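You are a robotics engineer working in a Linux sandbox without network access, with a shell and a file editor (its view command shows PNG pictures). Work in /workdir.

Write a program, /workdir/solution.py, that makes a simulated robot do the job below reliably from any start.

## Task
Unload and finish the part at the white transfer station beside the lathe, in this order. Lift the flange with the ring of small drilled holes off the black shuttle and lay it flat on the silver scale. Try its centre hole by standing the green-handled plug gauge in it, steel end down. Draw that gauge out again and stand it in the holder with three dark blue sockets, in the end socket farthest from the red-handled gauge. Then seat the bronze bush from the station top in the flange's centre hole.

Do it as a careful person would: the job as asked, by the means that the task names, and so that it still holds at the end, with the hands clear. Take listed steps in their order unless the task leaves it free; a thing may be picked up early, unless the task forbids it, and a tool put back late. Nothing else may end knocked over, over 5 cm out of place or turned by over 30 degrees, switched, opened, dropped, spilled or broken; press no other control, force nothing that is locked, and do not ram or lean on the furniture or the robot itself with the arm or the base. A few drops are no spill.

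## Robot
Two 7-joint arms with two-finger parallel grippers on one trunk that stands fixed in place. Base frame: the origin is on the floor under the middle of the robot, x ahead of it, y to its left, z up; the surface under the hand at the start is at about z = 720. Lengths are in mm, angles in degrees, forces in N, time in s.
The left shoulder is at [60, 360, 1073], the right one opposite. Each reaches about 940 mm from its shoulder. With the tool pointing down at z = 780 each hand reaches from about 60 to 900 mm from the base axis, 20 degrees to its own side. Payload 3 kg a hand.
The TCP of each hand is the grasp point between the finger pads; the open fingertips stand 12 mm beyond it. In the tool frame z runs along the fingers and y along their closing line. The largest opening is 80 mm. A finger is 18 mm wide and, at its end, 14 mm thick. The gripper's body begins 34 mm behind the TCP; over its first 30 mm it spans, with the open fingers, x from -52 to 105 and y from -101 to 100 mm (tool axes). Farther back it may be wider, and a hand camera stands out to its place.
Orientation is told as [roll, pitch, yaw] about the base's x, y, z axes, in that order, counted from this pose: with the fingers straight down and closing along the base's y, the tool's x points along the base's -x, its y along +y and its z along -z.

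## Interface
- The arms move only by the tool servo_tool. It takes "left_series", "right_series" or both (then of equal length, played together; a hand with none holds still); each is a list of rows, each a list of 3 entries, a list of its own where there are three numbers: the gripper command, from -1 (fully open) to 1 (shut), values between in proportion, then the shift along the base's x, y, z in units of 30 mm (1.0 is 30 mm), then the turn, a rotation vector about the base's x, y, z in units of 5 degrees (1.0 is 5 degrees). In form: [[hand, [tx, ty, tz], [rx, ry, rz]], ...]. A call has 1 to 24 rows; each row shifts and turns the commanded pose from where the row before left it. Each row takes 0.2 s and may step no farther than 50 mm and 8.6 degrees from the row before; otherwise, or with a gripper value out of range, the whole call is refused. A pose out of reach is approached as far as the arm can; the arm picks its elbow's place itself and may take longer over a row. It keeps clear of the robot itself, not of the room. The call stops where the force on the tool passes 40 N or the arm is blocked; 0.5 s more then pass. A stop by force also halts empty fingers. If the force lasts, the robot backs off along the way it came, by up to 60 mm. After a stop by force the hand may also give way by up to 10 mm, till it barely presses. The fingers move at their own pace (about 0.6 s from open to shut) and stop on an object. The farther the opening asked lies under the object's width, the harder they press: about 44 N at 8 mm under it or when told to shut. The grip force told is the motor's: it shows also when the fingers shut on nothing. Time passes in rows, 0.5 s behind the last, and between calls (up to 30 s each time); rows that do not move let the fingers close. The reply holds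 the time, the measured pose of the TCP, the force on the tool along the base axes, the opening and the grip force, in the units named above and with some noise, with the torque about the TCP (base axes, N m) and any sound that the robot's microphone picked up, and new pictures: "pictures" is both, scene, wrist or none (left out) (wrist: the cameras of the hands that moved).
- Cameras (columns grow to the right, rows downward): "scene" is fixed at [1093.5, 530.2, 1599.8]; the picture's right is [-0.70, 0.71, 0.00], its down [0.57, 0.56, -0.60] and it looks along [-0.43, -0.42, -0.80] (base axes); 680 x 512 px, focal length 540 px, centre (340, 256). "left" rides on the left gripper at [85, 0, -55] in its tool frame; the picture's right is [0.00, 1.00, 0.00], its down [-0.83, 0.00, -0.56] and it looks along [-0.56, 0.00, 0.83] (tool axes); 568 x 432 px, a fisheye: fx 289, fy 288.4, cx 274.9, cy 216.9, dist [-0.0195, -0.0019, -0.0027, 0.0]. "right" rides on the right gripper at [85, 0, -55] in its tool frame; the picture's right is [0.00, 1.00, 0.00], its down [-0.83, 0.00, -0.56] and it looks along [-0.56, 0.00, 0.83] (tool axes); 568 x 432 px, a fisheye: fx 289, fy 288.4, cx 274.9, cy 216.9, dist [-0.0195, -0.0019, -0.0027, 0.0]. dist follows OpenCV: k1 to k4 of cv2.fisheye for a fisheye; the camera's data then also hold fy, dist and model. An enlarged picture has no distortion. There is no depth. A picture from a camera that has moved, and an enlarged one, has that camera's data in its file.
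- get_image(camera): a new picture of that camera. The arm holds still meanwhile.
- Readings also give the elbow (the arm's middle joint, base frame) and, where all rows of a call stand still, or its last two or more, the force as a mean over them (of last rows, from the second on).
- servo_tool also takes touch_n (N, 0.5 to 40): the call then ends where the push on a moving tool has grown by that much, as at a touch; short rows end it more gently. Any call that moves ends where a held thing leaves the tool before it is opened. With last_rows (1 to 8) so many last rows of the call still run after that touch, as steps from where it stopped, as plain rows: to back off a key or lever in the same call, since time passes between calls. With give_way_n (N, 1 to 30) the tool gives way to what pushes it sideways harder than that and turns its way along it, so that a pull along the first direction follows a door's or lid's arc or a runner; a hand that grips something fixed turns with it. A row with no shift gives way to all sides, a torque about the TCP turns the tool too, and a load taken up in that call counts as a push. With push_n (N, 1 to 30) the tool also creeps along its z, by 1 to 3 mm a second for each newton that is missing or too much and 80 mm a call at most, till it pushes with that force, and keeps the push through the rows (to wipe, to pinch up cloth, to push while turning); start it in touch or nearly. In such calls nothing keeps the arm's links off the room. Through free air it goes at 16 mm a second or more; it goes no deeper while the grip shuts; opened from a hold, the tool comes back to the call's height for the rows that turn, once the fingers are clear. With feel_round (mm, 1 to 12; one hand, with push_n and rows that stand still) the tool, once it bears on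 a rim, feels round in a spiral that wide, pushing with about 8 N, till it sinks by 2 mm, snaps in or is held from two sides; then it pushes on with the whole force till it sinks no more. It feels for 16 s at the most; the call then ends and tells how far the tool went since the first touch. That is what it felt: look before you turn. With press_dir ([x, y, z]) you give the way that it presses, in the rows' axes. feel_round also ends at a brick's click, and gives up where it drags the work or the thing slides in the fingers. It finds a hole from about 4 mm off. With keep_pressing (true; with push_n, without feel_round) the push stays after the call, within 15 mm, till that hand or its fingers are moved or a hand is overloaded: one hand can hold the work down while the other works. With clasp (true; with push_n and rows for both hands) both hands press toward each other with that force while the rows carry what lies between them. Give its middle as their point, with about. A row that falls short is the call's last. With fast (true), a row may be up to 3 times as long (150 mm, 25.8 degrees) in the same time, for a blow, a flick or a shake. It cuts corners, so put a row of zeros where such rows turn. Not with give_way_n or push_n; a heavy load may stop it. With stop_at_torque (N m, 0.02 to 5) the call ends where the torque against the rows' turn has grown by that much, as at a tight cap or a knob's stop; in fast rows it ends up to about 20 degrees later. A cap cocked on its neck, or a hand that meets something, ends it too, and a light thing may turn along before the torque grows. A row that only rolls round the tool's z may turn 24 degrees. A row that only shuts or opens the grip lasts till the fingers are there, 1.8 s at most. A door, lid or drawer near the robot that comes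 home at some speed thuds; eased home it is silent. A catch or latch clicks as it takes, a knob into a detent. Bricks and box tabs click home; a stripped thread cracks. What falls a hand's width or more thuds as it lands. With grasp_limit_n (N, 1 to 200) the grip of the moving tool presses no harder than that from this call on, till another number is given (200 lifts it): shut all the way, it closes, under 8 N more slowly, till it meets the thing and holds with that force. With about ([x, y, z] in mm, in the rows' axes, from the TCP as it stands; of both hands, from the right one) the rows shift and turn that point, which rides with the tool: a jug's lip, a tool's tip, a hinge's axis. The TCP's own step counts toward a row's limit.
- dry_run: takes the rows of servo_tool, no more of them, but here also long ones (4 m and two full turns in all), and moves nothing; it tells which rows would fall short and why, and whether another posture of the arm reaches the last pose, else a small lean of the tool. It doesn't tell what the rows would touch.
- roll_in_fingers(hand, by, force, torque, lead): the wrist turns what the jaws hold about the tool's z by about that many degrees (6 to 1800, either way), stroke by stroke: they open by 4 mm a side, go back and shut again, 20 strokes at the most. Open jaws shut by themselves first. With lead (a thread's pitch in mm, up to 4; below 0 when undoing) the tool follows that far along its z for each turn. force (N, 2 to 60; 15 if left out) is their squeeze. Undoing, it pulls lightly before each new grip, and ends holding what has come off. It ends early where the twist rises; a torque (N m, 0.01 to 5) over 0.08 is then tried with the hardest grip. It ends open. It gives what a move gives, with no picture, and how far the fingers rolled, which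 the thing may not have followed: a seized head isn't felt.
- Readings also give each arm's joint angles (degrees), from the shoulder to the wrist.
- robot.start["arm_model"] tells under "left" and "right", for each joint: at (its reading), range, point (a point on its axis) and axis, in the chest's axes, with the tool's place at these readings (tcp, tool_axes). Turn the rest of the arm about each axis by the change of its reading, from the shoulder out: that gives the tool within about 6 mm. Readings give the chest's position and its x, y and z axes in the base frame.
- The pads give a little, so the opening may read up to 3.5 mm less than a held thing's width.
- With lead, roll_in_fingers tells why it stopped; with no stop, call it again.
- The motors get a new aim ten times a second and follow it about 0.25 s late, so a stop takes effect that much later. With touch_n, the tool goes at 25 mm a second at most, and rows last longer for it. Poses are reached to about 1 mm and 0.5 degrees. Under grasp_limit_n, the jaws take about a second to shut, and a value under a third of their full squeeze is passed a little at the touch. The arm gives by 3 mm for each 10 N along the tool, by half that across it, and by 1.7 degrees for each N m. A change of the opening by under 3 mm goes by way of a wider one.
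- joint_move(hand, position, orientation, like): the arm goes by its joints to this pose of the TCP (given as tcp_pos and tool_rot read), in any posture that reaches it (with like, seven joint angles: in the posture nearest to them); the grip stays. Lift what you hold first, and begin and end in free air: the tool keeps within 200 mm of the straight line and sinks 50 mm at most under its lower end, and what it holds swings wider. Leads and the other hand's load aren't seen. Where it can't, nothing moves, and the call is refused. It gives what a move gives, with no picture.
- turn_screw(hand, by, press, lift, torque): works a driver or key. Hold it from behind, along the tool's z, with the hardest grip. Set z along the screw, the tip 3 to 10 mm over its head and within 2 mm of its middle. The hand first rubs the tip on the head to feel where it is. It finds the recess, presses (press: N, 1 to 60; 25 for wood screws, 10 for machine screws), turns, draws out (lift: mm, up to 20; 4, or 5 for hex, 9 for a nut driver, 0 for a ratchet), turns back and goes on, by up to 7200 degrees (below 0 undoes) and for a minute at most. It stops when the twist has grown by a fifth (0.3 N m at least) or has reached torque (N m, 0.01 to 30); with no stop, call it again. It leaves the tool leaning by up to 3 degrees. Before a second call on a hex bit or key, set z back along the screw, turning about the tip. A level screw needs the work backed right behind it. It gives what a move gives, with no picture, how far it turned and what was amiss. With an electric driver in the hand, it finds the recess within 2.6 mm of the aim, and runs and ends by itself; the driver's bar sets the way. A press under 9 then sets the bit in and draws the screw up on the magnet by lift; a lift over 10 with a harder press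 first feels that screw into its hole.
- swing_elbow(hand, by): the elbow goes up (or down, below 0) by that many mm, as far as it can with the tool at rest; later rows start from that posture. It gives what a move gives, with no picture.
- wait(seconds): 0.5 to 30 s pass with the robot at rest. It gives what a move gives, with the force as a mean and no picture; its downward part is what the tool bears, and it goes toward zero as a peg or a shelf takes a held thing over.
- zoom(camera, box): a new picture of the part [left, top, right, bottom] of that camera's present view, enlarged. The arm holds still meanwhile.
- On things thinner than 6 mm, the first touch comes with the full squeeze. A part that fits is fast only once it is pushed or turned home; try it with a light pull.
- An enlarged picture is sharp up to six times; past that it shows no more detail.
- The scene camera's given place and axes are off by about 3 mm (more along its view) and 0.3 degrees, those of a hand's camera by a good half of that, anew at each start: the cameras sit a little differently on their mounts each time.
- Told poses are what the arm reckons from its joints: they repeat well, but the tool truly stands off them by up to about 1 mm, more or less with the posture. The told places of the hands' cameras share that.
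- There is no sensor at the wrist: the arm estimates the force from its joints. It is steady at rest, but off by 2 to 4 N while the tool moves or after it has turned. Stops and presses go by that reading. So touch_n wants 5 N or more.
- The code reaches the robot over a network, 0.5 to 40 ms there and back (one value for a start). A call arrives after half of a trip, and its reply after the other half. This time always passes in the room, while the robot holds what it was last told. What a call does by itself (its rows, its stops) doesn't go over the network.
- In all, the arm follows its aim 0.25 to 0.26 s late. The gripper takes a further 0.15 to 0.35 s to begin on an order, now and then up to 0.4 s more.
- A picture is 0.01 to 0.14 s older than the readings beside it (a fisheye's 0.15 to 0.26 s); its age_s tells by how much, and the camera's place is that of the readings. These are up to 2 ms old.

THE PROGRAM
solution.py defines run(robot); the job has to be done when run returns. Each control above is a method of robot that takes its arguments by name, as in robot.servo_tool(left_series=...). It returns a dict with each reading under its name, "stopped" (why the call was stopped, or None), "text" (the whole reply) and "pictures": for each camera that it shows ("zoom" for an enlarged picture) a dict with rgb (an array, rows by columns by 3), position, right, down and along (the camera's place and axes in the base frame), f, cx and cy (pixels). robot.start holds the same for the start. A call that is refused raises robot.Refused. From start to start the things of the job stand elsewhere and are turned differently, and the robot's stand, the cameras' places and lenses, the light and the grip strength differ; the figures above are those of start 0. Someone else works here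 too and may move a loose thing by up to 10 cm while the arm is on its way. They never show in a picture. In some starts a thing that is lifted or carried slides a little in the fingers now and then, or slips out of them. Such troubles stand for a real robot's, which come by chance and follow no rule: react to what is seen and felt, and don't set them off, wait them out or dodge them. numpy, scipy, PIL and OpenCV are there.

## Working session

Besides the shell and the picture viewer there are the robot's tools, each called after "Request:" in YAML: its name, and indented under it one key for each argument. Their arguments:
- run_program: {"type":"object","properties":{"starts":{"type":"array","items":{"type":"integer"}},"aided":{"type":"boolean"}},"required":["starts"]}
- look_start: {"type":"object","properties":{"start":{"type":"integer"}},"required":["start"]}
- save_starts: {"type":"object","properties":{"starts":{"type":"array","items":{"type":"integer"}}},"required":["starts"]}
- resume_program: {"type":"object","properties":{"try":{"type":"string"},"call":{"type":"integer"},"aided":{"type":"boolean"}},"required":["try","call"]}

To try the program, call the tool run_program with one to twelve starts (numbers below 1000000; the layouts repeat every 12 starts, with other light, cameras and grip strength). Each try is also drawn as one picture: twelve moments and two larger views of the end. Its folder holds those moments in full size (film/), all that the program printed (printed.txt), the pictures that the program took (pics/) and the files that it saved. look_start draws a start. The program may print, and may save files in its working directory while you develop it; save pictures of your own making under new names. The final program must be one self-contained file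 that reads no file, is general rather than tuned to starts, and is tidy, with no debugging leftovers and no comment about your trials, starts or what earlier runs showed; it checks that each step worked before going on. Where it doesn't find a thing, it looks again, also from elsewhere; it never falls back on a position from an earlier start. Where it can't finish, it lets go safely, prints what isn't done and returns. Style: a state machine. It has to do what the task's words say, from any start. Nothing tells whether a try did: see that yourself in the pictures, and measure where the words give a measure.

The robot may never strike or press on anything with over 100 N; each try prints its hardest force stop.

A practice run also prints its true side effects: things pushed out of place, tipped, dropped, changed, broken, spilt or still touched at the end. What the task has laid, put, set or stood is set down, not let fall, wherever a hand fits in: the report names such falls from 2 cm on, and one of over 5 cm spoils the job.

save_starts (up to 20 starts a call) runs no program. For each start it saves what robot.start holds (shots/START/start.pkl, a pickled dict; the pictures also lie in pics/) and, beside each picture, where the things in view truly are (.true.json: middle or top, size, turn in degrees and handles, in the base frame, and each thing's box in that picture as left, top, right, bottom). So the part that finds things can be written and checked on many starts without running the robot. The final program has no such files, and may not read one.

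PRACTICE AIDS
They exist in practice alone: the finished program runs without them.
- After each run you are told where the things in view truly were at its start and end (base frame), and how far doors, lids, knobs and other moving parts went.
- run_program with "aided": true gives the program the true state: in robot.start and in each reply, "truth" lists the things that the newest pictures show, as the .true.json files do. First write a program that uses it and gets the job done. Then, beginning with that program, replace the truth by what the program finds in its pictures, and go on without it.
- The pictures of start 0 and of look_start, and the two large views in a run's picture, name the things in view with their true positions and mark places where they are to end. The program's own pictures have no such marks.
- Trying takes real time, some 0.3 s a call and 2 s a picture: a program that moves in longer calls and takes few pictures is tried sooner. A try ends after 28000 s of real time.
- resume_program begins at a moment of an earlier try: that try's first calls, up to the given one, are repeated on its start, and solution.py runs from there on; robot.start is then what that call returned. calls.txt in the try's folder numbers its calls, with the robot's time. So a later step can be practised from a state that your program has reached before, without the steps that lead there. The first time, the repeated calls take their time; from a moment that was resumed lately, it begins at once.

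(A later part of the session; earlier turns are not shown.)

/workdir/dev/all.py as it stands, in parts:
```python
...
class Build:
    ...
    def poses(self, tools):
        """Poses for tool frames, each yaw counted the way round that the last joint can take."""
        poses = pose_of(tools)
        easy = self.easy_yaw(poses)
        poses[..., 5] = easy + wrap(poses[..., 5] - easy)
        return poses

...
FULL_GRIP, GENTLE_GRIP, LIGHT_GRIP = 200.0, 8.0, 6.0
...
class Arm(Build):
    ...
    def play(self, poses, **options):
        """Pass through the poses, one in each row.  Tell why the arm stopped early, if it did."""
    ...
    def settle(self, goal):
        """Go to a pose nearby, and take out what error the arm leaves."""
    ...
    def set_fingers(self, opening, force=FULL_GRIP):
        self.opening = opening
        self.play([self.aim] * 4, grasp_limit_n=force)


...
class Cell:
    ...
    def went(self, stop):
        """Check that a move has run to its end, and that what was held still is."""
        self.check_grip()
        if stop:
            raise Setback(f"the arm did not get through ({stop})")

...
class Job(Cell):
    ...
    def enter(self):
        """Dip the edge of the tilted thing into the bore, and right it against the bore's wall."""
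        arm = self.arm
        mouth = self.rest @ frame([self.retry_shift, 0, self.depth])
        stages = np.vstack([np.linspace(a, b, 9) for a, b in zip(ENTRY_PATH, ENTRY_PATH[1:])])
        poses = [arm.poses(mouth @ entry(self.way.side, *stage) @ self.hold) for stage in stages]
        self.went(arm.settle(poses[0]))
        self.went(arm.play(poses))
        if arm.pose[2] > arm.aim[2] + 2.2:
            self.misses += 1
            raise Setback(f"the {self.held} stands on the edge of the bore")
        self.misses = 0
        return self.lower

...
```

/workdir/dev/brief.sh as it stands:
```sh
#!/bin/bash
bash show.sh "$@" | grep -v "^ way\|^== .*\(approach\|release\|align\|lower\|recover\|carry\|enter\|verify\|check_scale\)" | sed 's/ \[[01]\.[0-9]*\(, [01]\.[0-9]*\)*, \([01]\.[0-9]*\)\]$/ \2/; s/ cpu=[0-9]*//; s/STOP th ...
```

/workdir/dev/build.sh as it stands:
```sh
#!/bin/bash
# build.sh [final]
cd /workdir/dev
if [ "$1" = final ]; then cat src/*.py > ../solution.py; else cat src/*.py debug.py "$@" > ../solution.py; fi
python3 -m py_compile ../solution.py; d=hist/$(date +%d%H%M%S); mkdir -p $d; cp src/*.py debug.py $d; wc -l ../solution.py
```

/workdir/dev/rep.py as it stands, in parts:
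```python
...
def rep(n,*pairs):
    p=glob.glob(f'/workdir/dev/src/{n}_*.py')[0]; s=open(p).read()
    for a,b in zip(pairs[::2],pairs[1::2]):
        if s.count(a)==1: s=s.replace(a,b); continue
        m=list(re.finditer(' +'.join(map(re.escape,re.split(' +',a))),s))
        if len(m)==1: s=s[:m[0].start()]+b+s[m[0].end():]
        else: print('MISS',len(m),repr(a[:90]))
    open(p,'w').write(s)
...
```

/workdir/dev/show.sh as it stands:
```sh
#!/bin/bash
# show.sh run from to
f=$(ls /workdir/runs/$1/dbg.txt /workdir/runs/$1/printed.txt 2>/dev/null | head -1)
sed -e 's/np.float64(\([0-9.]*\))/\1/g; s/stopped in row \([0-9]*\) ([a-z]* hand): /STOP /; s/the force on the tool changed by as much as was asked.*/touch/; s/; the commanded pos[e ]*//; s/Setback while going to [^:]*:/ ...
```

View /workdir/dev/a.png

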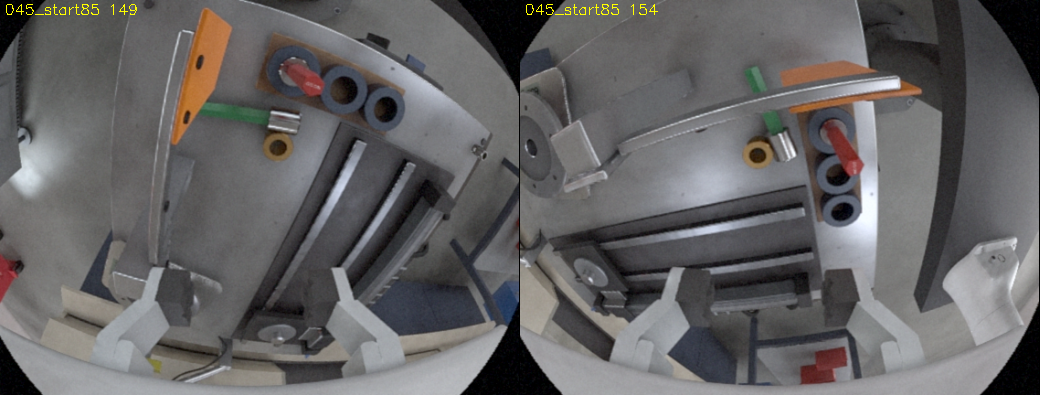

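```bash
cd /workdir/dev; W=170 bash brief.sh 045_start86 | sed -n '/stand the G in the holder/,$p' | head -100
```

```text
Done: stand the G in the holder.
== #172 t=254 locate [bush -> flange] right at [360.8 -24.4 866.6 0.1 19.4 20.5] w 43.9
 inspect #189 bush [436. -108.4 734. ] tilt 0.0 err [1. 1.6 0. ] tt 0 [0.96]
== #189 t=274 grip [bush -> flange] right at [436. -109.3 795. -0.3 34.9 40.1] w 51.8
 #192 right 10.0 [436. -108.8 749.7 -0.3 35. 40.1] F [-0.4 0.8 -1.8] w 51.8 
 #193 right grasp_limit_n=8.0 [436. -108.8 749.7 -0.3 35. 40.1] F [-0.5 0.6 -2.1] w 35.6 
== #193 t=282 lift [bush -> flange] right at [436. -108.8 749.7 -0.3 35. 40.1] w 35.6
 hold #197 [-0.3 0.1 30. 0. 35. -0. ] bush [436.4 -108.8 788.1] tilt 0.2 err [1.4 1.2 -0.9] tt 0 0.94
 hold #203 [0.5 -0.1 30. -0. 35. -0. ] bush [666.1 -164.2 907.1] tilt 0.3 err [0.1 -0.2 0.1] tt 0 0.94
 hold #207 [0.8 0.7 30. -0. 35. -0. ] bush [791.7 -195.2 807.2] tilt 0.0 err [-0.3 -0.2 0.2] tt 0 0.91
 inspect #207 flange [791.6 -194.7 754. ] tilt 0.0 err [-0.4 0.3 0. ] tt 0 [0.94]
 hold #212 [1. 0.5 30. -0. 35. -0. ] bush [792. -194.5 783.8] tilt 0.0 err [0. 0.5 -0.2] tt 0 0.86
 inspect #212 flange [792. -194.7 754. ] tilt 0.0 err [-0. 0.3 0. ] tt 0 [0.92]
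 TRUTH moved drilled flange [792.0, -195.0, 754.0] -> [788.0, -196.0, 754.0] tilt 0
 #217 right 10 [787.6 -197.6 781.6 0. 35. -80.2] F [-0.4 0.8 -1.3] w 33.3 STOP touch
== #219 t=322 press_home [bush -> flange] right at [787.5 -197.3 783.5 -0. 35. -80.2] w 51.8
 #223 right 14 [789.7 -205.2 799.8 0.6 35.1 -79.9] F [0.9 -0.2 1.9] w 11.9 STOP touch
 #224 right 20 [789.6 -204.6 799.4 -0.4 35.1 -80.3] F [1.1 -0.6 2.2] w 11.9 STOP touch
 review #228: bush [785.8 -197.4 771.7] tilt 49.8 err [-0.2 -0.4 -1.3] tt 51 g0.6
 inspect #229 bush [786. -197.3 772.6] tilt 51.1 err [-0. -0.3 -0.4] tt 51 [0.89]
 inspect #229 flange [787.7 -194.9 754. ] tilt 0.0 err [-0.3 0.1 0. ] tt 0 [0.92]
SETBACK the bush does not rest where it should.
== #230 t=340 locate [bush -> flange] right at [787.8 -203.4 833.1 -0.4 35.1 -80.4] w 79.9
 inspect #238 bush [787.2 -195.9 773.2] tilt 51.1 err [1.2 1.1 0.2] tt 51 [0.99]
== #238 t=351 grip [bush -> flange] right at [778.5 -203.1 831.6 -0.2 -15. 46.1] w 51.8
 #242 right 10.0 [780.8 -202.4 787.7 0.4 -15.1 46.4] F [-1.4 2.1 -0.3] w 51.8 
 #243 right grasp_limit_n=8.0 [780.8 -202.4 787.8 0.3 -15.1 46.4] F [-1.3 1.9 0.2] w 35.6 
== #243 t=360 lift [bush -> flange] right at [780.8 -202.4 787.8 0.3 -15.1 46.4] w 35.6
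 hold #247 [5.5 0.1 30.7 0. 36.1 -0. ] bush [787.6 -195.6 827.4] tilt 51.2 err [0.6 1.4 0.4] tt 51 0.97
 hold #255 [5.6 0.1 30.7 0. 36.1 -0. ] bush [787.5 -196.3 827.1] tilt 49.3 err [1.5 1.7 0.1] tt 49 0.97
 hold #260 [5.4 0.3 30.3 0.3 36.2 0.2] bush [788.5 -194. 807.4] tilt 0.2 err [-0.5 -0. -0.6] tt 0 0.97
 inspect #260 flange [788.1 -195.1 754. ] tilt 0.0 err [0.1 -0.1 0. ] tt 0 [0.93]
 hold #265 [5.7 0.2 30.3 0.3 36.2 0.2] bush [788.5 -195.1 783.9] tilt 0.2 err [-0.5 -0.1 -0.1] tt 0 0.97
 inspect #265 flange [787.9 -195.1 754. ] tilt 0.0 err [-0.1 -0.1 0. ] tt 0 [0.91]
 TRUTH moved drilled flange [788.0, -195.0, 754.0] -> [783.0, -196.0, 754.0] tilt 0
 #270 right 10 [784. -202.5 783.9 0.6 35.9 -79.6] F [1.4 -1. -0.2] w 35.6 STOP touch
== #272 t=400 press_home [bush -> flange] right at [784.1 -202.3 785.9 0.6 36. -79.6] w 52.5
 #276 right 14 [784.4 -203.9 800.2 1.3 36. -79.1] F [-0.4 0.5 5. ] w 11.6 STOP touch
 #277 right 20 [784.7 -204.4 799.5 0.5 36. -80. ] F [0.5 -2.2 1.7] w 11.9 STOP touch
 review #281: bush [781.7 -197.5 770.8] tilt 43.0 err [-0.3 -0.5 -2.2] tt 53 g0.6
 inspect #282 bush [781.3 -197.2 773.4] tilt 51.8 err [-0.7 -0.2 0.4] tt 53 0.96
 inspect #282 flange [783.4 -195.1 754. ] tilt 0.0 err [-0.6 -0.1 0. ] tt 0 [0.92]
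SETBACK the bush does not rest where it should.
== #283 t=418 locate [bush -> flange] right at [783.1 -203.6 833.7 0.4 36. -80. ] w 79.9
 inspect #291 bush [782.8 -195.5 773.1] tilt 52.8 err [0.8 1.5 0.1] tt 53 [0.95]
== #291 t=429 grip [bush -> flange] right at [773.1 -202.9 833. -0.4 -15.1 44.3] w 52.1
 #295 right 10.0 [775.7 -202.1 787.2 0.1 -15.2 44.2] F [-1.6 -1.1 2.1] w 52.1 
 #296 right grasp_limit_n=8.0 [775.7 -202.1 787.1 0.2 -15.2 44.2] F [-1.5 -1.5 2.1] w 35.6 
== #296 t=439 lift [bush -> flange] right at [775.7 -202.1 787.1 0.2 -15.2 44.2] w 35.6
 hold #300 [5.7 0.6 30.1 -0.2 36.7 -0.1] bush [782.2 -196.2 827.3] tilt 51.8 err [1.2 0.8 0.3] tt 52 1.0
 hold #308 [5.6 0.5 30.1 -0.2 36.7 -0.1] bush [783.2 -197.2 827.5] tilt 49.3 err [1.2 0.8 0.5] tt 50 0.97
 hold #313 [5.4 0.3 30.1 -0.2 36.7 -0.1] bush [784.1 -194.4 806.9] tilt 0.1 err [0.1 0.6 -0.1] tt 1 0.97
 inspect #313 flange [783.2 -194.8 754. ] tilt 0.0 err [-0.8 0.2 0. ] tt 0 [0.92]
 hold #318 [5.5 0.5 30.1 -0.2 36.7 -0.1] bush [783.3 -194.9 783.7] tilt 0.1 err [-0.7 0.1 -0.3] tt 1 0.93
 inspect #318 flange [783.3 -194.8 754. ] tilt 0.0 err [-0.7 0.2 0. ] tt 0 [0.92]
 TRUTH moved drilled flange [784.0, -195.0, 754.0] -> [780.0, -196.0, 754.0] tilt 0
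 #324 right 10 [781.1 -202.6 779.5 0. 36.7 -79.9] F [2.6 1.5 0.5] w 33.3 STOP touch
== #326 t=481 press_home [bush -> flange] right at [780.2 -201.2 780.8 0.1 36.6 -79.9] w 51.8
 #330 right 14 [782.2 -205.4 799.8 0.3 36.9 -79.8] F [0.9 -2.1 1.1] w 11.9 STOP touch
 #331 right 20 [782.5 -205. 799.7 0. 37. -79.9] F [0.2 -2. 1.6] w 11.9 STOP touch
 review #335: now missing {'bush'}
SETBACK the bush is not where it was seen.
== #337 t=499 locate [bush -> flange] right at [781.3 -203.2 833.8 -0.2 36.6 -80. ] w 79.2
 review #341: bush [781.1 -195.8 781.2] tilt 83.5 err [1.1 -2.8 8.2] tt 57 g1.6
 review #343: now missing {'bush'}
 review #344: bush [780.9 -195.9 781.2] tilt 83.5 err [0.9 -2.9 8.2] tt 57 g1.6
 review #346: bush [780.8 -192.2 773.1] tilt 54.5 err [0.8 0.8 0.1] tt 57 g0.5
 inspect #347 bush [780.6 -192.2 773.5] tilt 55.0 err [0.6 0.8 0.5] tt 57 [0.88]
SETBACK the bush or something near it is not where it was seen.
== #348 t=521 locate [bush -> flange] right at [769.4 -199.2 829.7 -0.2 -0.3 22.6] w 52.1
 inspect #354 bush [779.6 -193.4 773.6] tilt 59.8 err [-0.4 -0.4 0.6] tt 57 [0.93]
== #354 t=531 grip [bush -> flange] right at [776.7 -180.9 832.5 0.1 -27.5 -57. ] w 52.1
 #359 right 10.0 [776.9 -183.4 787.2 0. -26.8 -57.9] F [0.1 -1.4 0.2] w 52.1 
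 #360 right grasp_limit_n=8.0 [776.9 -183.4 787.3 0. -26.8 -57.9] F [-0.1 -1.6 0.7] w 35.3 
== #360 t=541 lift [bush -> flange] right at [776.9 -183.4 787.3 0. -26.8 -57.9] w 35.3
 hold #364 [5.1 -0.8 31. 13.5 11.8 4.6] bush [778. -190.6 825.2] tilt 40.8 err [0. 1.4 0.2] tt 41 0.97
 hold #369 [5.6 -0.5 31. 13.5 11.8 4.6] bush [778.6 -190.5 823.4] tilt 37.5 err [-0.4 1.5 0.4] tt 38 0.98
 hold #374 [4.6 -0.6 32. 13.5 11.6 4.6] bush [780.8 -196.3 806.3] tilt 0.2 err [0.8 -0.3 0.3] tt 0 0.97
 inspect #374 flange [780.8 -195.9 754. ] tilt 0.0 err [0.8 0.1 0. ] tt 0 [0.9]
 hold #379 [4.5 -1.3 32. 13.5 11.6 4.6] bush [781.7 -195.4 784.1] tilt 0.3 err [0.7 0.6 0.1] tt 0 0.96
 inspect #379 flange [780.5 -195.4 754. ] tilt 0.0 err [0.5 0.6 0. ] tt 0 [0.92]
 TRUTH moved drilled flange [780.0, -196.0, 754.0] -> [778.0, -199.0, 754.0] tilt 0
 #385 right 10 [781. -203.8 785.3 13.8 11.6 -35.3] F [0.6 -1.4 0.4] w 35.6 STOP touch
== #387 t=576 press_home [bush -> flange] right at [780.4 -201.8 787.1 13.8 11.7 -35.3] w 51.2
 #391 right 14 [779.9 -203.7 805.7 13.9 11.6 -35.3] F [-0.3 -0.8 3.2] w 11.6 STOP touch
 #392 right 20 [779.9 -204.6 805.3 14.1 11.1 -35.4] F [-0.3 -1.9 2.7] w 11.6 STOP touch
 review #396: bush [774.9 -203.7 771.3] tilt 33.2 err [0.9 -0.7 -1.7] tt 33 g0.6
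 inspect #397 bush [774.5 -203.4 772.5] tilt 33.2 err [0.5 -0.4 -0.5] tt 33 [0.97]
 inspect #397 flange [776.5 -200.9 754. ] tilt 0.0 err [0.5 0.1 0. ] tt 0 [0.93]
SETBACK the bush does not rest where it should.
== #398 t=593 locate [bush -> flange] right at [778.6 -203.7 839. 13.7 11.7 -35.5] w 79.5
 inspect #404 bush [774.7 -201.7 772.8] tilt 33.1 err [0.7 1.3 -0.2] tt 33 [1.0]
== #404 t=601 grip [bush -> flange] right at [769.5 -207.3 829.9 -0.2 0.3 45.7] w 51.5
 #408 right 10.0 [769.9 -206.1 785.6 -0.3 0.3 45.7] F [-0.4 -0.2 0.9] w 51.5 
 #409 right grasp_limit_n=8.0 [769.9 -206.2 785.8 -0.2 0.3 45.7] F [-0.7 -0.3 0.7] w 35.6 
== #409 t=610 lift [bush -> flange] right at [769.9 -206.2 785.8 -0.2 0.3 45.7] w 35.6
 hold #413 [1.6 0.3 27.9 -0.1 33.3 -0. ] bush [775. -201.8 827.9] tilt 33.0 err [1. 1.2 -0.1] tt 33 0.96
 hold #418 [1.3 0.3 27.9 -0.1 33.3 -0. ] bush [774.5 -201.3 826. ] tilt 29.9 err [0.5 1.7 1. ] tt 30 0.93
 hold #422 [1.1 0.5 28.3 0. 33.5 0. ] bush [777. -198.1 807. ] tilt 0.5 err [1. 2.9 0. ] tt 1 0.93
 inspect #422 flange [776.8 -198.7 754. ] tilt 0.0 err [0.8 2.3 0. ] tt 0 [0.89]
```

```bash
cd /workdir/dev; W=170 bash brief.sh 045_start86 423 | head -20; for s in 84 88 89 90 91 93 94 95; do echo ---$s;  W=150 bash brief.sh 045_start$s | sed -n '/stand the G in the holder/,$p' | grep -B3 -A3 press_home | grep -v inspect; done
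```

```text
 hold #427 [1. 0.6 28.3 0. 33.5 0. ] bush [776.8 -198.5 784.3] tilt 0.3 err [0.8 2.5 -0.7] tt 0 0.89
 inspect #427 flange [776.9 -198.9 754. ] tilt 0.0 err [0.9 2.1 0. ] tt 0 [0.89]
 TRUTH moved drilled flange [776.0, -201.0, 754.0] -> [773.0, -201.0, 754.0] tilt 0
 #433 right 10 [771.3 -196.9 779.2 -0.2 33.6 89.7] F [-0.2 -0.4 2. ] w 35.3 STOP touch
== #435 t=645 press_home [bush -> flange] right at [771.5 -197.7 780.8 -0.2 33.6 89.7] w 52.1
 TRUTH moved bronze bush [773.0, -202.0, 776.0] -> [771.0, -201.0, 772.0] tilt 45
 #439 right 14 [772.7 -191.7 796.6 -0.1 33.8 90.1] F [3.5 -0.7 2.3] w 12.9 STOP touch
 #440 right 20 [773.6 -190.5 796.4 -0.5 33.4 89.5] F [0. 0. 5.4] w 12.2 STOP touch
 #441 right [772.8 -191.7 799. -0.5 33.5 89.8] F [-3.5 -1.8 3. ] w 8.9 OUT 
SETBACK the arm did not get through (OUT).
== #443 t=658 locate [bush -> flange] right at [773.7 -190.9 802.5 -0.5 33.4 89.8] w 52.1
 review #445: bush [769.5 -199.2 774.5] tilt 38.1 err [0.5 0.8 1.5] tt 37 g1.0
 inspect #448 bush [769.5 -199.9 772.4] tilt 36.9 err [0.5 0.1 -0.6] tt 37 [0.99]
== #448 t=669 grip [bush -> flange] right at [762.8 -196.3 830.9 -0.1 -0.2 -18.9] w 52.1
 #452 right 10.0 [762.8 -198.2 785.3 -0.1 -0.2 -18.4] F [0. 1.2 1.2] w 52.1 
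 #453 right grasp_limit_n=8.0 [763.2 -198.2 785. 0.2 0.1 -18.4] F [-0.6 0.6 -1.3] w 35.6 
== #453 t=678 lift [bush -> flange] right at [763.2 -198.2 785. 0.2 0.1 -18.4] w 35.6
 hold #457 [1.9 -0. 28.8 -0. 38.1 0. ] bush [770.5 -200.2 826.4] tilt 37.9 err [1.5 -0.2 -0.6] tt 37 0.87
 hold #462 [2. 0.1 28.8 0. 38.1 0. ] bush [719.5 -175.8 816. ] tilt 28.2 err [1.5 0.2 -1. ] tt 27 0.87
 hold #466 [1.6 0. 28.8 0. 38.1 0. ] bush [580.2 -109.1 788. ] tilt 0.1 err [1.2 -0.1 -1. ] tt 1 0.89
---84
 TRUTH moved drilled flange [872.0, 148.0, 754.0] -> [873.0, 153.0, 754.0] tilt 0
 #252 left 10 [872.7 153.2 778.3 0. 19.3 179.8] F [0.2 -0.2 -0.9] w 35.4 STOP touch
== #254 t=369 press_home [bush -> flange] left at [872.8 153.3 779.2 0. 19.2 -180.2] w 52.4
 #258 left 14 [870.9 153. 781.4 0.1 19.6 179.8] F [-1.7 -0.8 2.5] w 12.2 STOP touch
 #259 left 20 [871.3 152.7 781.1 0.2 19.5 179.8] F [-1.4 0.8 13.1] w 12.2 
---88
 TRUTH moved drilled flange [631.0, -552.0, 754.0] -> [635.0, -552.0, 754.0] tilt 0
 #196 right 10 [636.3 -552.2 778.3 -0.1 20. -89.9] F [0.3 -0.8 1.8] w 35.3 STOP touch
== #198 t=276 press_home [bush -> flange] right at [636.1 -552.3 779.4 -0.2 20. -89.9] w 52.1
 #202 right 14 [636.6 -556.3 781.2 0. 19.9 -89.8] F [1.2 0.6 3.3] w 12.2 STOP touch
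 #203 right 20 [636.9 -556.4 781.2 0. 19.9 -89.9] F [-2.2 -0.6 1.5] w 12.2 STOP touch
---89
 TRUTH moved drilled flange [726.0, -502.0, 754.0] -> [729.0, -503.0, 754.0] tilt 0
 #234 right 10 [730.2 -501.3 782.2 -0.2 -20. 89.9] F [-0.3 0.1 -1.6] w 35.2 STOP touch
== #236 t=315 press_home [bush -> flange] right at [729.9 -500.9 783. -0.2 -20. 89.9] w 52.2
 #240 right 14 [730.1 -506.5 781.5 -0.1 -19.9 89.9] F [1.2 -1.2 1.2] w 12.2 STOP touch
 #241 right 20 [730. -506.3 781.4 -0.3 -19.7 89.9] F [-1.6 1. 2.6] w 12.2 STOP touch
---90
 TRUTH moved drilled flange [878.0, 163.0, 754.0] -> [877.0, 159.0, 754.0] tilt 0
 #218 left 10 [876.3 158.4 778.3 -0.1 19.9 160.2] F [-1. 0.8 1.7] w 35.4 STOP touch
== #220 t=330 press_home [bush -> flange] left at [876.3 158.9 779.7 -0.1 19.9 -199.7] w 52.4
 #224 left 14 [873.3 161.7 781.3 0. 19.9 160.3] F [-3.9 -0.7 -0.2] w 12.4 STOP touch
 #225 left 20 [873.7 161.4 781.2 -0.1 20.2 160.3] F [-3.3 2.2 14.1] w 12.4 
---91
 TRUTH moved drilled flange [877.0, 158.0, 754.0] -> [878.0, 162.0, 754.0] tilt 0
 #295 left 10 [877.5 163.1 778.4 0.1 20.2 169.8] F [-0.5 0. 1.7] w 35.3 STOP touch
== #297 t=443 press_home [bush -> flange] left at [877.7 162.9 779.6 0.1 20.2 -190.1] w 52.3
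 #301 left 14 [874. 161.8 781.5 0.1 20.4 169.9] F [0.9 -0.5 1.6] w 12.4 STOP touch
 #302 left 20 [874.4 161.9 781.3 0.1 20.8 169.9] F [-3.9 0.3 12.7] w 12.4 
---93
 TRUTH moved drilled flange [804.0, 100.0, 754.0] -> [802.0, 104.0, 754.0] tilt 0
 #181 left 10 [801.7 104. 777.1 -0.2 -8.6 10.6] F [0.5 1.1 -0.5] w 35.3 STOP touch
== #183 t=260 press_home [bush -> flange] left at [801.7 104.4 778.7 -0.5 -8.4 10.3] w 52.2
 #187 left 14 [801.1 104. 780.1 -0.4 -8.4 10.3] F [-4.9 3.3 11. ] w 12.6 
---94
 TRUTH moved drilled flange [713.0, -41.0, 754.0] -> [717.0, -41.0, 754.0] tilt 0
 #213 right 10 [718.7 -42.9 779.2 0.2 27.9 -90.3] F [-0.4 -1. -0.4] w 35.3 STOP touch
== #215 t=289 press_home [bush -> flange] right at [718.4 -42.8 780. 0.2 27.9 -90.2] w 52.2
 #219 right 14 [720.1 -47.9 782.4 0.2 27.8 -90.3] F [0.3 -0.4 0.4] w 12.2 STOP touch
 #220 right 20 [720.2 -47.9 782.4 0.2 27.8 -90.2] F [0.3 -0.6 0.1] w 12.2 STOP touch
---95
 hold #288 [-0.6 -0.4 26. -0.1 0.2 0.1] bush [794.1 -115.4 784.2] tilt 0.1 err [-0.9 -0.4 1.2] tt 0 0.84
 #295 right 10 [793.3 -110.9 776.7 0. 0.3 -159.8] F [0.8 0.7 0.7] w 35.0 STOP touch
== #297 t=444 press_home [bush -> flange] right at [793. -110.7 777.9 -0.1 0.3 200.2] w 52.1
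 #301 right 14 [793.7 -111.9 780.1 -0.1 0.2 -159.8] F [1.1 -0.1 0.7] w 12.2 STOP touch
```

```bash
cd /workdir/dev; cat rep.py mkres.py; W=170 bash show.sh 045_start86 205 218 | grep "==" ; cat > p1.py <<'E'
from rep import *
rep(80,'''        self.went(arm.settle(poses[0]))
        self.went(arm.play(poses))''','''        arm.set_fingers(0.0, FULL_GRIP)
        self.went(arm.settle(poses[0]))
        self.went(arm.play(poses))''')
E
python3 p1.py; python3 mkres.py 045_start86 204 align; bash build.sh resume.py
```

```text
import glob,re
def rep(n,*pairs):
    p=glob.glob(f'/workdir/dev/src/{n}_*.py')[0]; s=open(p).read()
    for a,b in zip(pairs[::2],pairs[1::2]):
        if s.count(a)==1: s=s.replace(a,b); continue
        m=list(re.finditer(' +'.join(map(re.escape,re.split(' +',a))),s))
        if len(m)==1: s=s[:m[0].start()]+b+s[m[0].end():]
        else: print('MISS',len(m),repr(a[:90]))
    open(p,'w').write(s)
def between(n,a,b,new):
    """replace from marker a up to (not including) marker b"""
    p=glob.glob(f'/workdir/dev/src/{n}_*.py')[0]; s=open(p).read(); i=s.index(a); k=s.index(b,i+1) if b else len(s)
    open(p,'w').write(s[:i]+new+s[k:])
"""mkres.py run call [state] -> resume.py"""
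import pickle,sys,zlib,base64
st,L=pickle.load(open(f'/workdir/runs/{sys.argv[1]}/log.pkl','rb'))
e=[e for e in L if e[0]=='state' and e[1]==int(sys.argv[2])][0]
open('/workdir/dev/resume.py','w').write('RESUME=%r\n'%base64.b64encode(zlib.compress(pickle.dumps((st,e[1],(sys.argv[3:] or [e[2]])[0],e[3],e[4])))))
print(e[1:3])
== #213 t=304 cpu=37 enter [bush -> flange] right at [792.7 -195.4 799.9 -0. 35. -80.2] w 35.6
== #216 t=318 cpu=37 lower [bush -> flange] right at [786.5 -198.1 789.7 -0.1 35. -80.3] w 35.6
== #217 t=319 cpu=37 release [bush -> flange] right at [787.6 -197.6 781.6 -0. 35. -80.2] w 33.3
(204, 'align')
2215 ../solution.py
```

Request:
resume_program:
  try: "045_start86"
  call: 204
  aided: true

```text
start 86: the program ran to its end; ended at 350 s after 33 calls; force stops 0; side effects: none; picture: runs/046_start86/film.png
truly, at the start (base frame, mm): drilled flange middle [840.0, 49.0, 798.0], turned -90.0 degrees; parts scale middle [797.0, -194.0, 729.0], turned -5.0 degrees; green plug gauge middle [381.0, 72.0, 777.0], turned -24.0 degrees; drilled flange bore top [840.0, 45.0, 783.0], turned -34.0 degrees; left gauge socket top [360.0, -25.0, 728.0], turned -90.0 degrees; bronze bush middle [435.0, -110.0, 734.0], turned 123.0 degrees; socket middle [340.0, 198.0, 734.0], turned -90.0 degrees; red plug gauge middle [360.0, -143.0, 785.0], turned -90.0 degrees; gauge holder middle [360.0, -83.0, 736.0], turned -90.0 degrees; shuttle middle [840.0, 50.0, 757.0], slid to 0.0 (shut 0.0, open 340.0)
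truly, at the end (base frame, mm): drilled flange middle [788.0, -196.0, 754.0], turned -74.0 degrees; parts scale middle [797.0, -194.0, 729.0], turned -5.0 degrees; green plug gauge middle [360.0, -24.0, 785.0], turned -9.0 degrees; drilled flange bore top [788.0, -196.0, 738.0], turned -19.0 degrees; left gauge socket top [360.0, -25.0, 728.0], turned -90.0 degrees; bronze bush middle [788.0, -196.0, 753.0], turned 1.0 degrees
truly, parts that move: shuttle slides from 0 (shut) to 340 (open) mm: 0 at the start, 0 to 0 on the way, 0 at the end; parts scale tare button slides from 0 (shut) to 2 (open) mm: -0 at the start, -0 to -0 on the way, -0 at the end; shuttle valve turns from -40 (shut) to 40 (open) degrees: -40 at the start, -40 to -40 on the way, -40 at the end; station air cock turns from 0 (shut) to 90 (open) degrees: 90 at the start, 90 to 90 on the way, 90 at the end
cpu 3 {} ['The job is done.']
```

```bash
cd /workdir/dev; for s in 87 92 95; do echo ---$s; W=160 bash brief.sh 045_start$s | grep -B6 -A2 "SETBACK" | grep -v "^ review"; done
```

```text
---87
 inspect #53 G [356.1 23.5 777.5] tilt 0.0 err [0.1 0.5 0.5] tt 0 [0.96]
== #53 t=82 grip [G -> flange] left at [362.5 27.4 856.9 -0. 27.8 28.9] w 44.0
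 #57 left 10.0 [355.9 23.3 812.2 0. 27.8 28.9] F [0.8 -0.3 0.1] w 44.0 
== #58 t=91 lift [G -> flange] left at [355.9 23.4 812.2 -0. 27.8 28.9] w 17.8
 #59 left [356. 23.7 866.6 0.1 27.8 28.9] F [0.1 0.6 -2.3] w 0.0 OUT 
SETBACK the G is not in the fingers.
== #60 t=96 locate [G -> flange] left at [356.1 23.7 866.7 -0. 27.8 28.9] w 43.8
--
 inspect #92 flange [874. 91.3 754. ] tilt 0.0 err [-3. -0.7 0. ] tt 0 [0.91]
 TRUTH moved drilled flange [877.0, 92.0, 754.0] -> [876.0, 96.0, 754.0] tilt 0
 #99 left 10 [877.1 97.3 844.1 0. 28.1 170.3] F [0.8 -0.8 -2.2] w 15.6 STOP touch
 inspect #105 G [874.6 96.2 808.9] tilt 1.2 err [-2.4 -0.8 -0.1] tt 1 0.84
 inspect #105 flange [873.3 96.8 754. ] tilt 0.0 err [-2.7 -1.2 0. ] tt 0 [0.93]
SETBACK the G does not rest where it should.
== #107 t=172 locate [G -> flange] left at [877.1 97.1 895.8 0. 28.1 -189.7] w 43.6
 inspect #114 flange [875.2 96.4 754. ] tilt 0.0 err [-0.8 -1.6 0. ] tt 0 0.86
--
== #158 t=259 locate [G -> holder] left at [874.4 102.6 877.6 0.1 28.8 -189.9] w 44.4
 inspect #161 G [874.9 99.9 795.5] tilt 0.0 err [-2.1 -2.1 0.5] tt 0 [0.98]
== #161 t=262 grip [G -> holder] left at [875.2 100.3 875.8 -0.1 27.9 -170.3] w 44.4
 #165 left 10.0 [875. 100.5 829.8 -0.1 27.9 -170.3] F [1.3 0.6 0.3] w 44.4 
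== #166 t=270 lift [G -> holder] left at [875. 100.8 829.6 -0.1 27.9 -170.3] w 17.6
 #167 left [874.6 100.2 881.2 -0.1 27.9 -170.3] F [0.2 0.6 0. ] w 0.0 OUT 
SETBACK the G is not in the fingers.
== #168 t=276 locate [G -> holder] left at [874.8 100. 881.7 -0.1 27.9 -170.3] w 43.8
--
 #231 right 10.0 [732.7 -177. 736.5 -0.1 28.2 -75. ] F [0.2 -0.5 0.4] w 52.0 
 #232 right grasp_limit_n=8.0 [732.7 -177.1 736.5 -0.1 28.2 -75. ] F [0.7 -0.2 0.8] w 29.8 
== #232 t=374 lift [bush -> flange] right at [732.7 -177.1 736.5 -0.1 28.2 -75. ] w 29.8
 hold #236 [-0.2 0.9 17. -0. 28. 0. ] bush [732. -177.4 749.8] tilt 0.2 err [0. -1.4 -1.2] tt 0 1.0
 hold #242 [-0.1 -0.3 17. 0. 28. 0. ] bush [652.4 -161.4 940.4] tilt 1.9 err [1.4 0.6 -0.6] tt 2 1.0
 #245 right [596.6 6.3 886.2 -0.1 0.2 47.7] F [-6.7 -6.4 -3.5] w 17.6 OUT ['heard: thud']
SETBACK the bush is not in the fingers.
== #246 t=417 locate [bush -> flange] right at [597.6 7.3 886.8 0. 0.2 47.9] w 52.0
--
 hold #314 [-3.3 -1.8 17. 0. 28. -0. ] bush [873.5 98.5 793.6] tilt 0.2 err [-2.5 -1.5 -1.4] tt 1 0.99
 inspect #314 flange [874.3 97.7 754. ] tilt 0.0 err [-2.7 -1.3 0. ] tt 0 [0.91]
 #317 left 10.0 [851.3 99.5 780. 0. 28.2 -180. ] F [0.3 0.7 2.7] w 29.6 
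 hold #325 [-1.7 -2. 28.4 0.1 28.1 0.1] bush [849.1 97.1 783.2] tilt 0.1 err [-1.9 -1.9 -0.8] tt 0 0.96
 inspect #325 flange [874.1 97.7 754. ] tilt 0.0 err [-2.9 -1.3 0. ] tt 0 [0.87]
 #326 left [875.9 100.1 798.1 0.1 28.1 -179.9] F [0.1 1. -0.1] w 0.0 OUT 
SETBACK the bush is not in the fingers.
== #328 t=540 locate [bush -> flange] left at [876.2 99.6 802.8 0.1 28.1 -179.9] w 51.6
---92
== #158 t=229 grip [bush -> flange] right at [390.5 -195.2 781.6 -0.1 28. -49.8] w 52.5
 #161 right 10.0 [390.4 -196.4 736.9 -0.1 28. -49.8] F [-1.3 -1.1 0.4] w 52.5 
 #162 right grasp_limit_n=8.0 [390.4 -196.3 736.9 -0.2 28. -49.9] F [-1.2 -1. 0.4] w 34.5 
== #162 t=237 lift [bush -> flange] right at [390.4 -196.3 736.9 -0.2 28. -49.9] w 34.5
 hold #166 [0.7 -0.1 17. -0. 28. -0. ] bush [389.8 -195.4 749.5] tilt 0.2 err [0.8 -0.4 -0.5] tt 0 0.98
 #169 right [403.1 -210.4 842.7 0.1 -0.1 -50.1] F [-1.9 -2.3 -1.2] w 29.9 OUT 
SETBACK the arm did not get through (OUT).
 hold #180 [4.3 -0.4 20. 0.1 -0.1 0. ] bush [623.1 -143.4 905.7] tilt 0.3 err [0.1 -0.4 -0.3] tt 0 0.87
== #181 t=265 shift_grip [bush -> flange] right at [759.3 -112. 799.1 -0.1 -0.1 -10.2] w 29.9
---95
 #196 left 10.0 [435.3 -166.6 737.9 0.1 -20.1 99.9] F [0.9 -0.9 0.5] w 52.1 
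 #197 left grasp_limit_n=8.0 [435.3 -166.5 737.7 0.1 -20.1 99.9] F [1.9 -1. 0.1] w 29.6 
== #197 t=293 lift [bush -> flange] left at [435.3 -166.5 737.7 0.1 -20.1 -260.1] w 29.6
 hold #201 [1. -1.8 16. 1. -15.6 -0.3] bush [433.4 -167.9 751.9] tilt 4.6 err [-2.6 -0.9 0.9] tt 1 0.78
 hold #207 [-0.3 -2. 16. 1. -15.6 -0.3] bush [619.5 -150.6 816.4] tilt 15.7 err [-1.5 -2.6 0.4] tt 19 0.8
 hold #213 [-9. -1.8 19.3 0. -0.1 -0.2] bush [600.8 -12.8 749.2] tilt 15.5 err [-1.2 -2.8 1.2] tt 16 0.84
SETBACK the bush has slid, or its resting place has moved.
 hold #219 [-8.7 -1.8 19.3 0. -0.1 -0.2] bush [602.9 -12.1 753.3] tilt 13.2 err [-1.1 -2.1 1.3] tt 13 0.82
 hold #223 [-9.4 -2. 19.3 0. -0.1 -0.2] bush [610.3 -11.7 749.5] tilt 0.1 err [-1.7 -2.7 0.5] tt 0 0.84
```

```bash
cd /workdir/dev; bash build.sh final; awk 'length>120' ../solution.py
```

```text
2102 ../solution.py
    return np.vstack([*rings, flanks(SLEEVE_RADIUS, (SLEEVE_LEAD, COLLAR_SEAT), eye, 8 if abs(unit(eye)[2]) > 0.5 else 20)])
```

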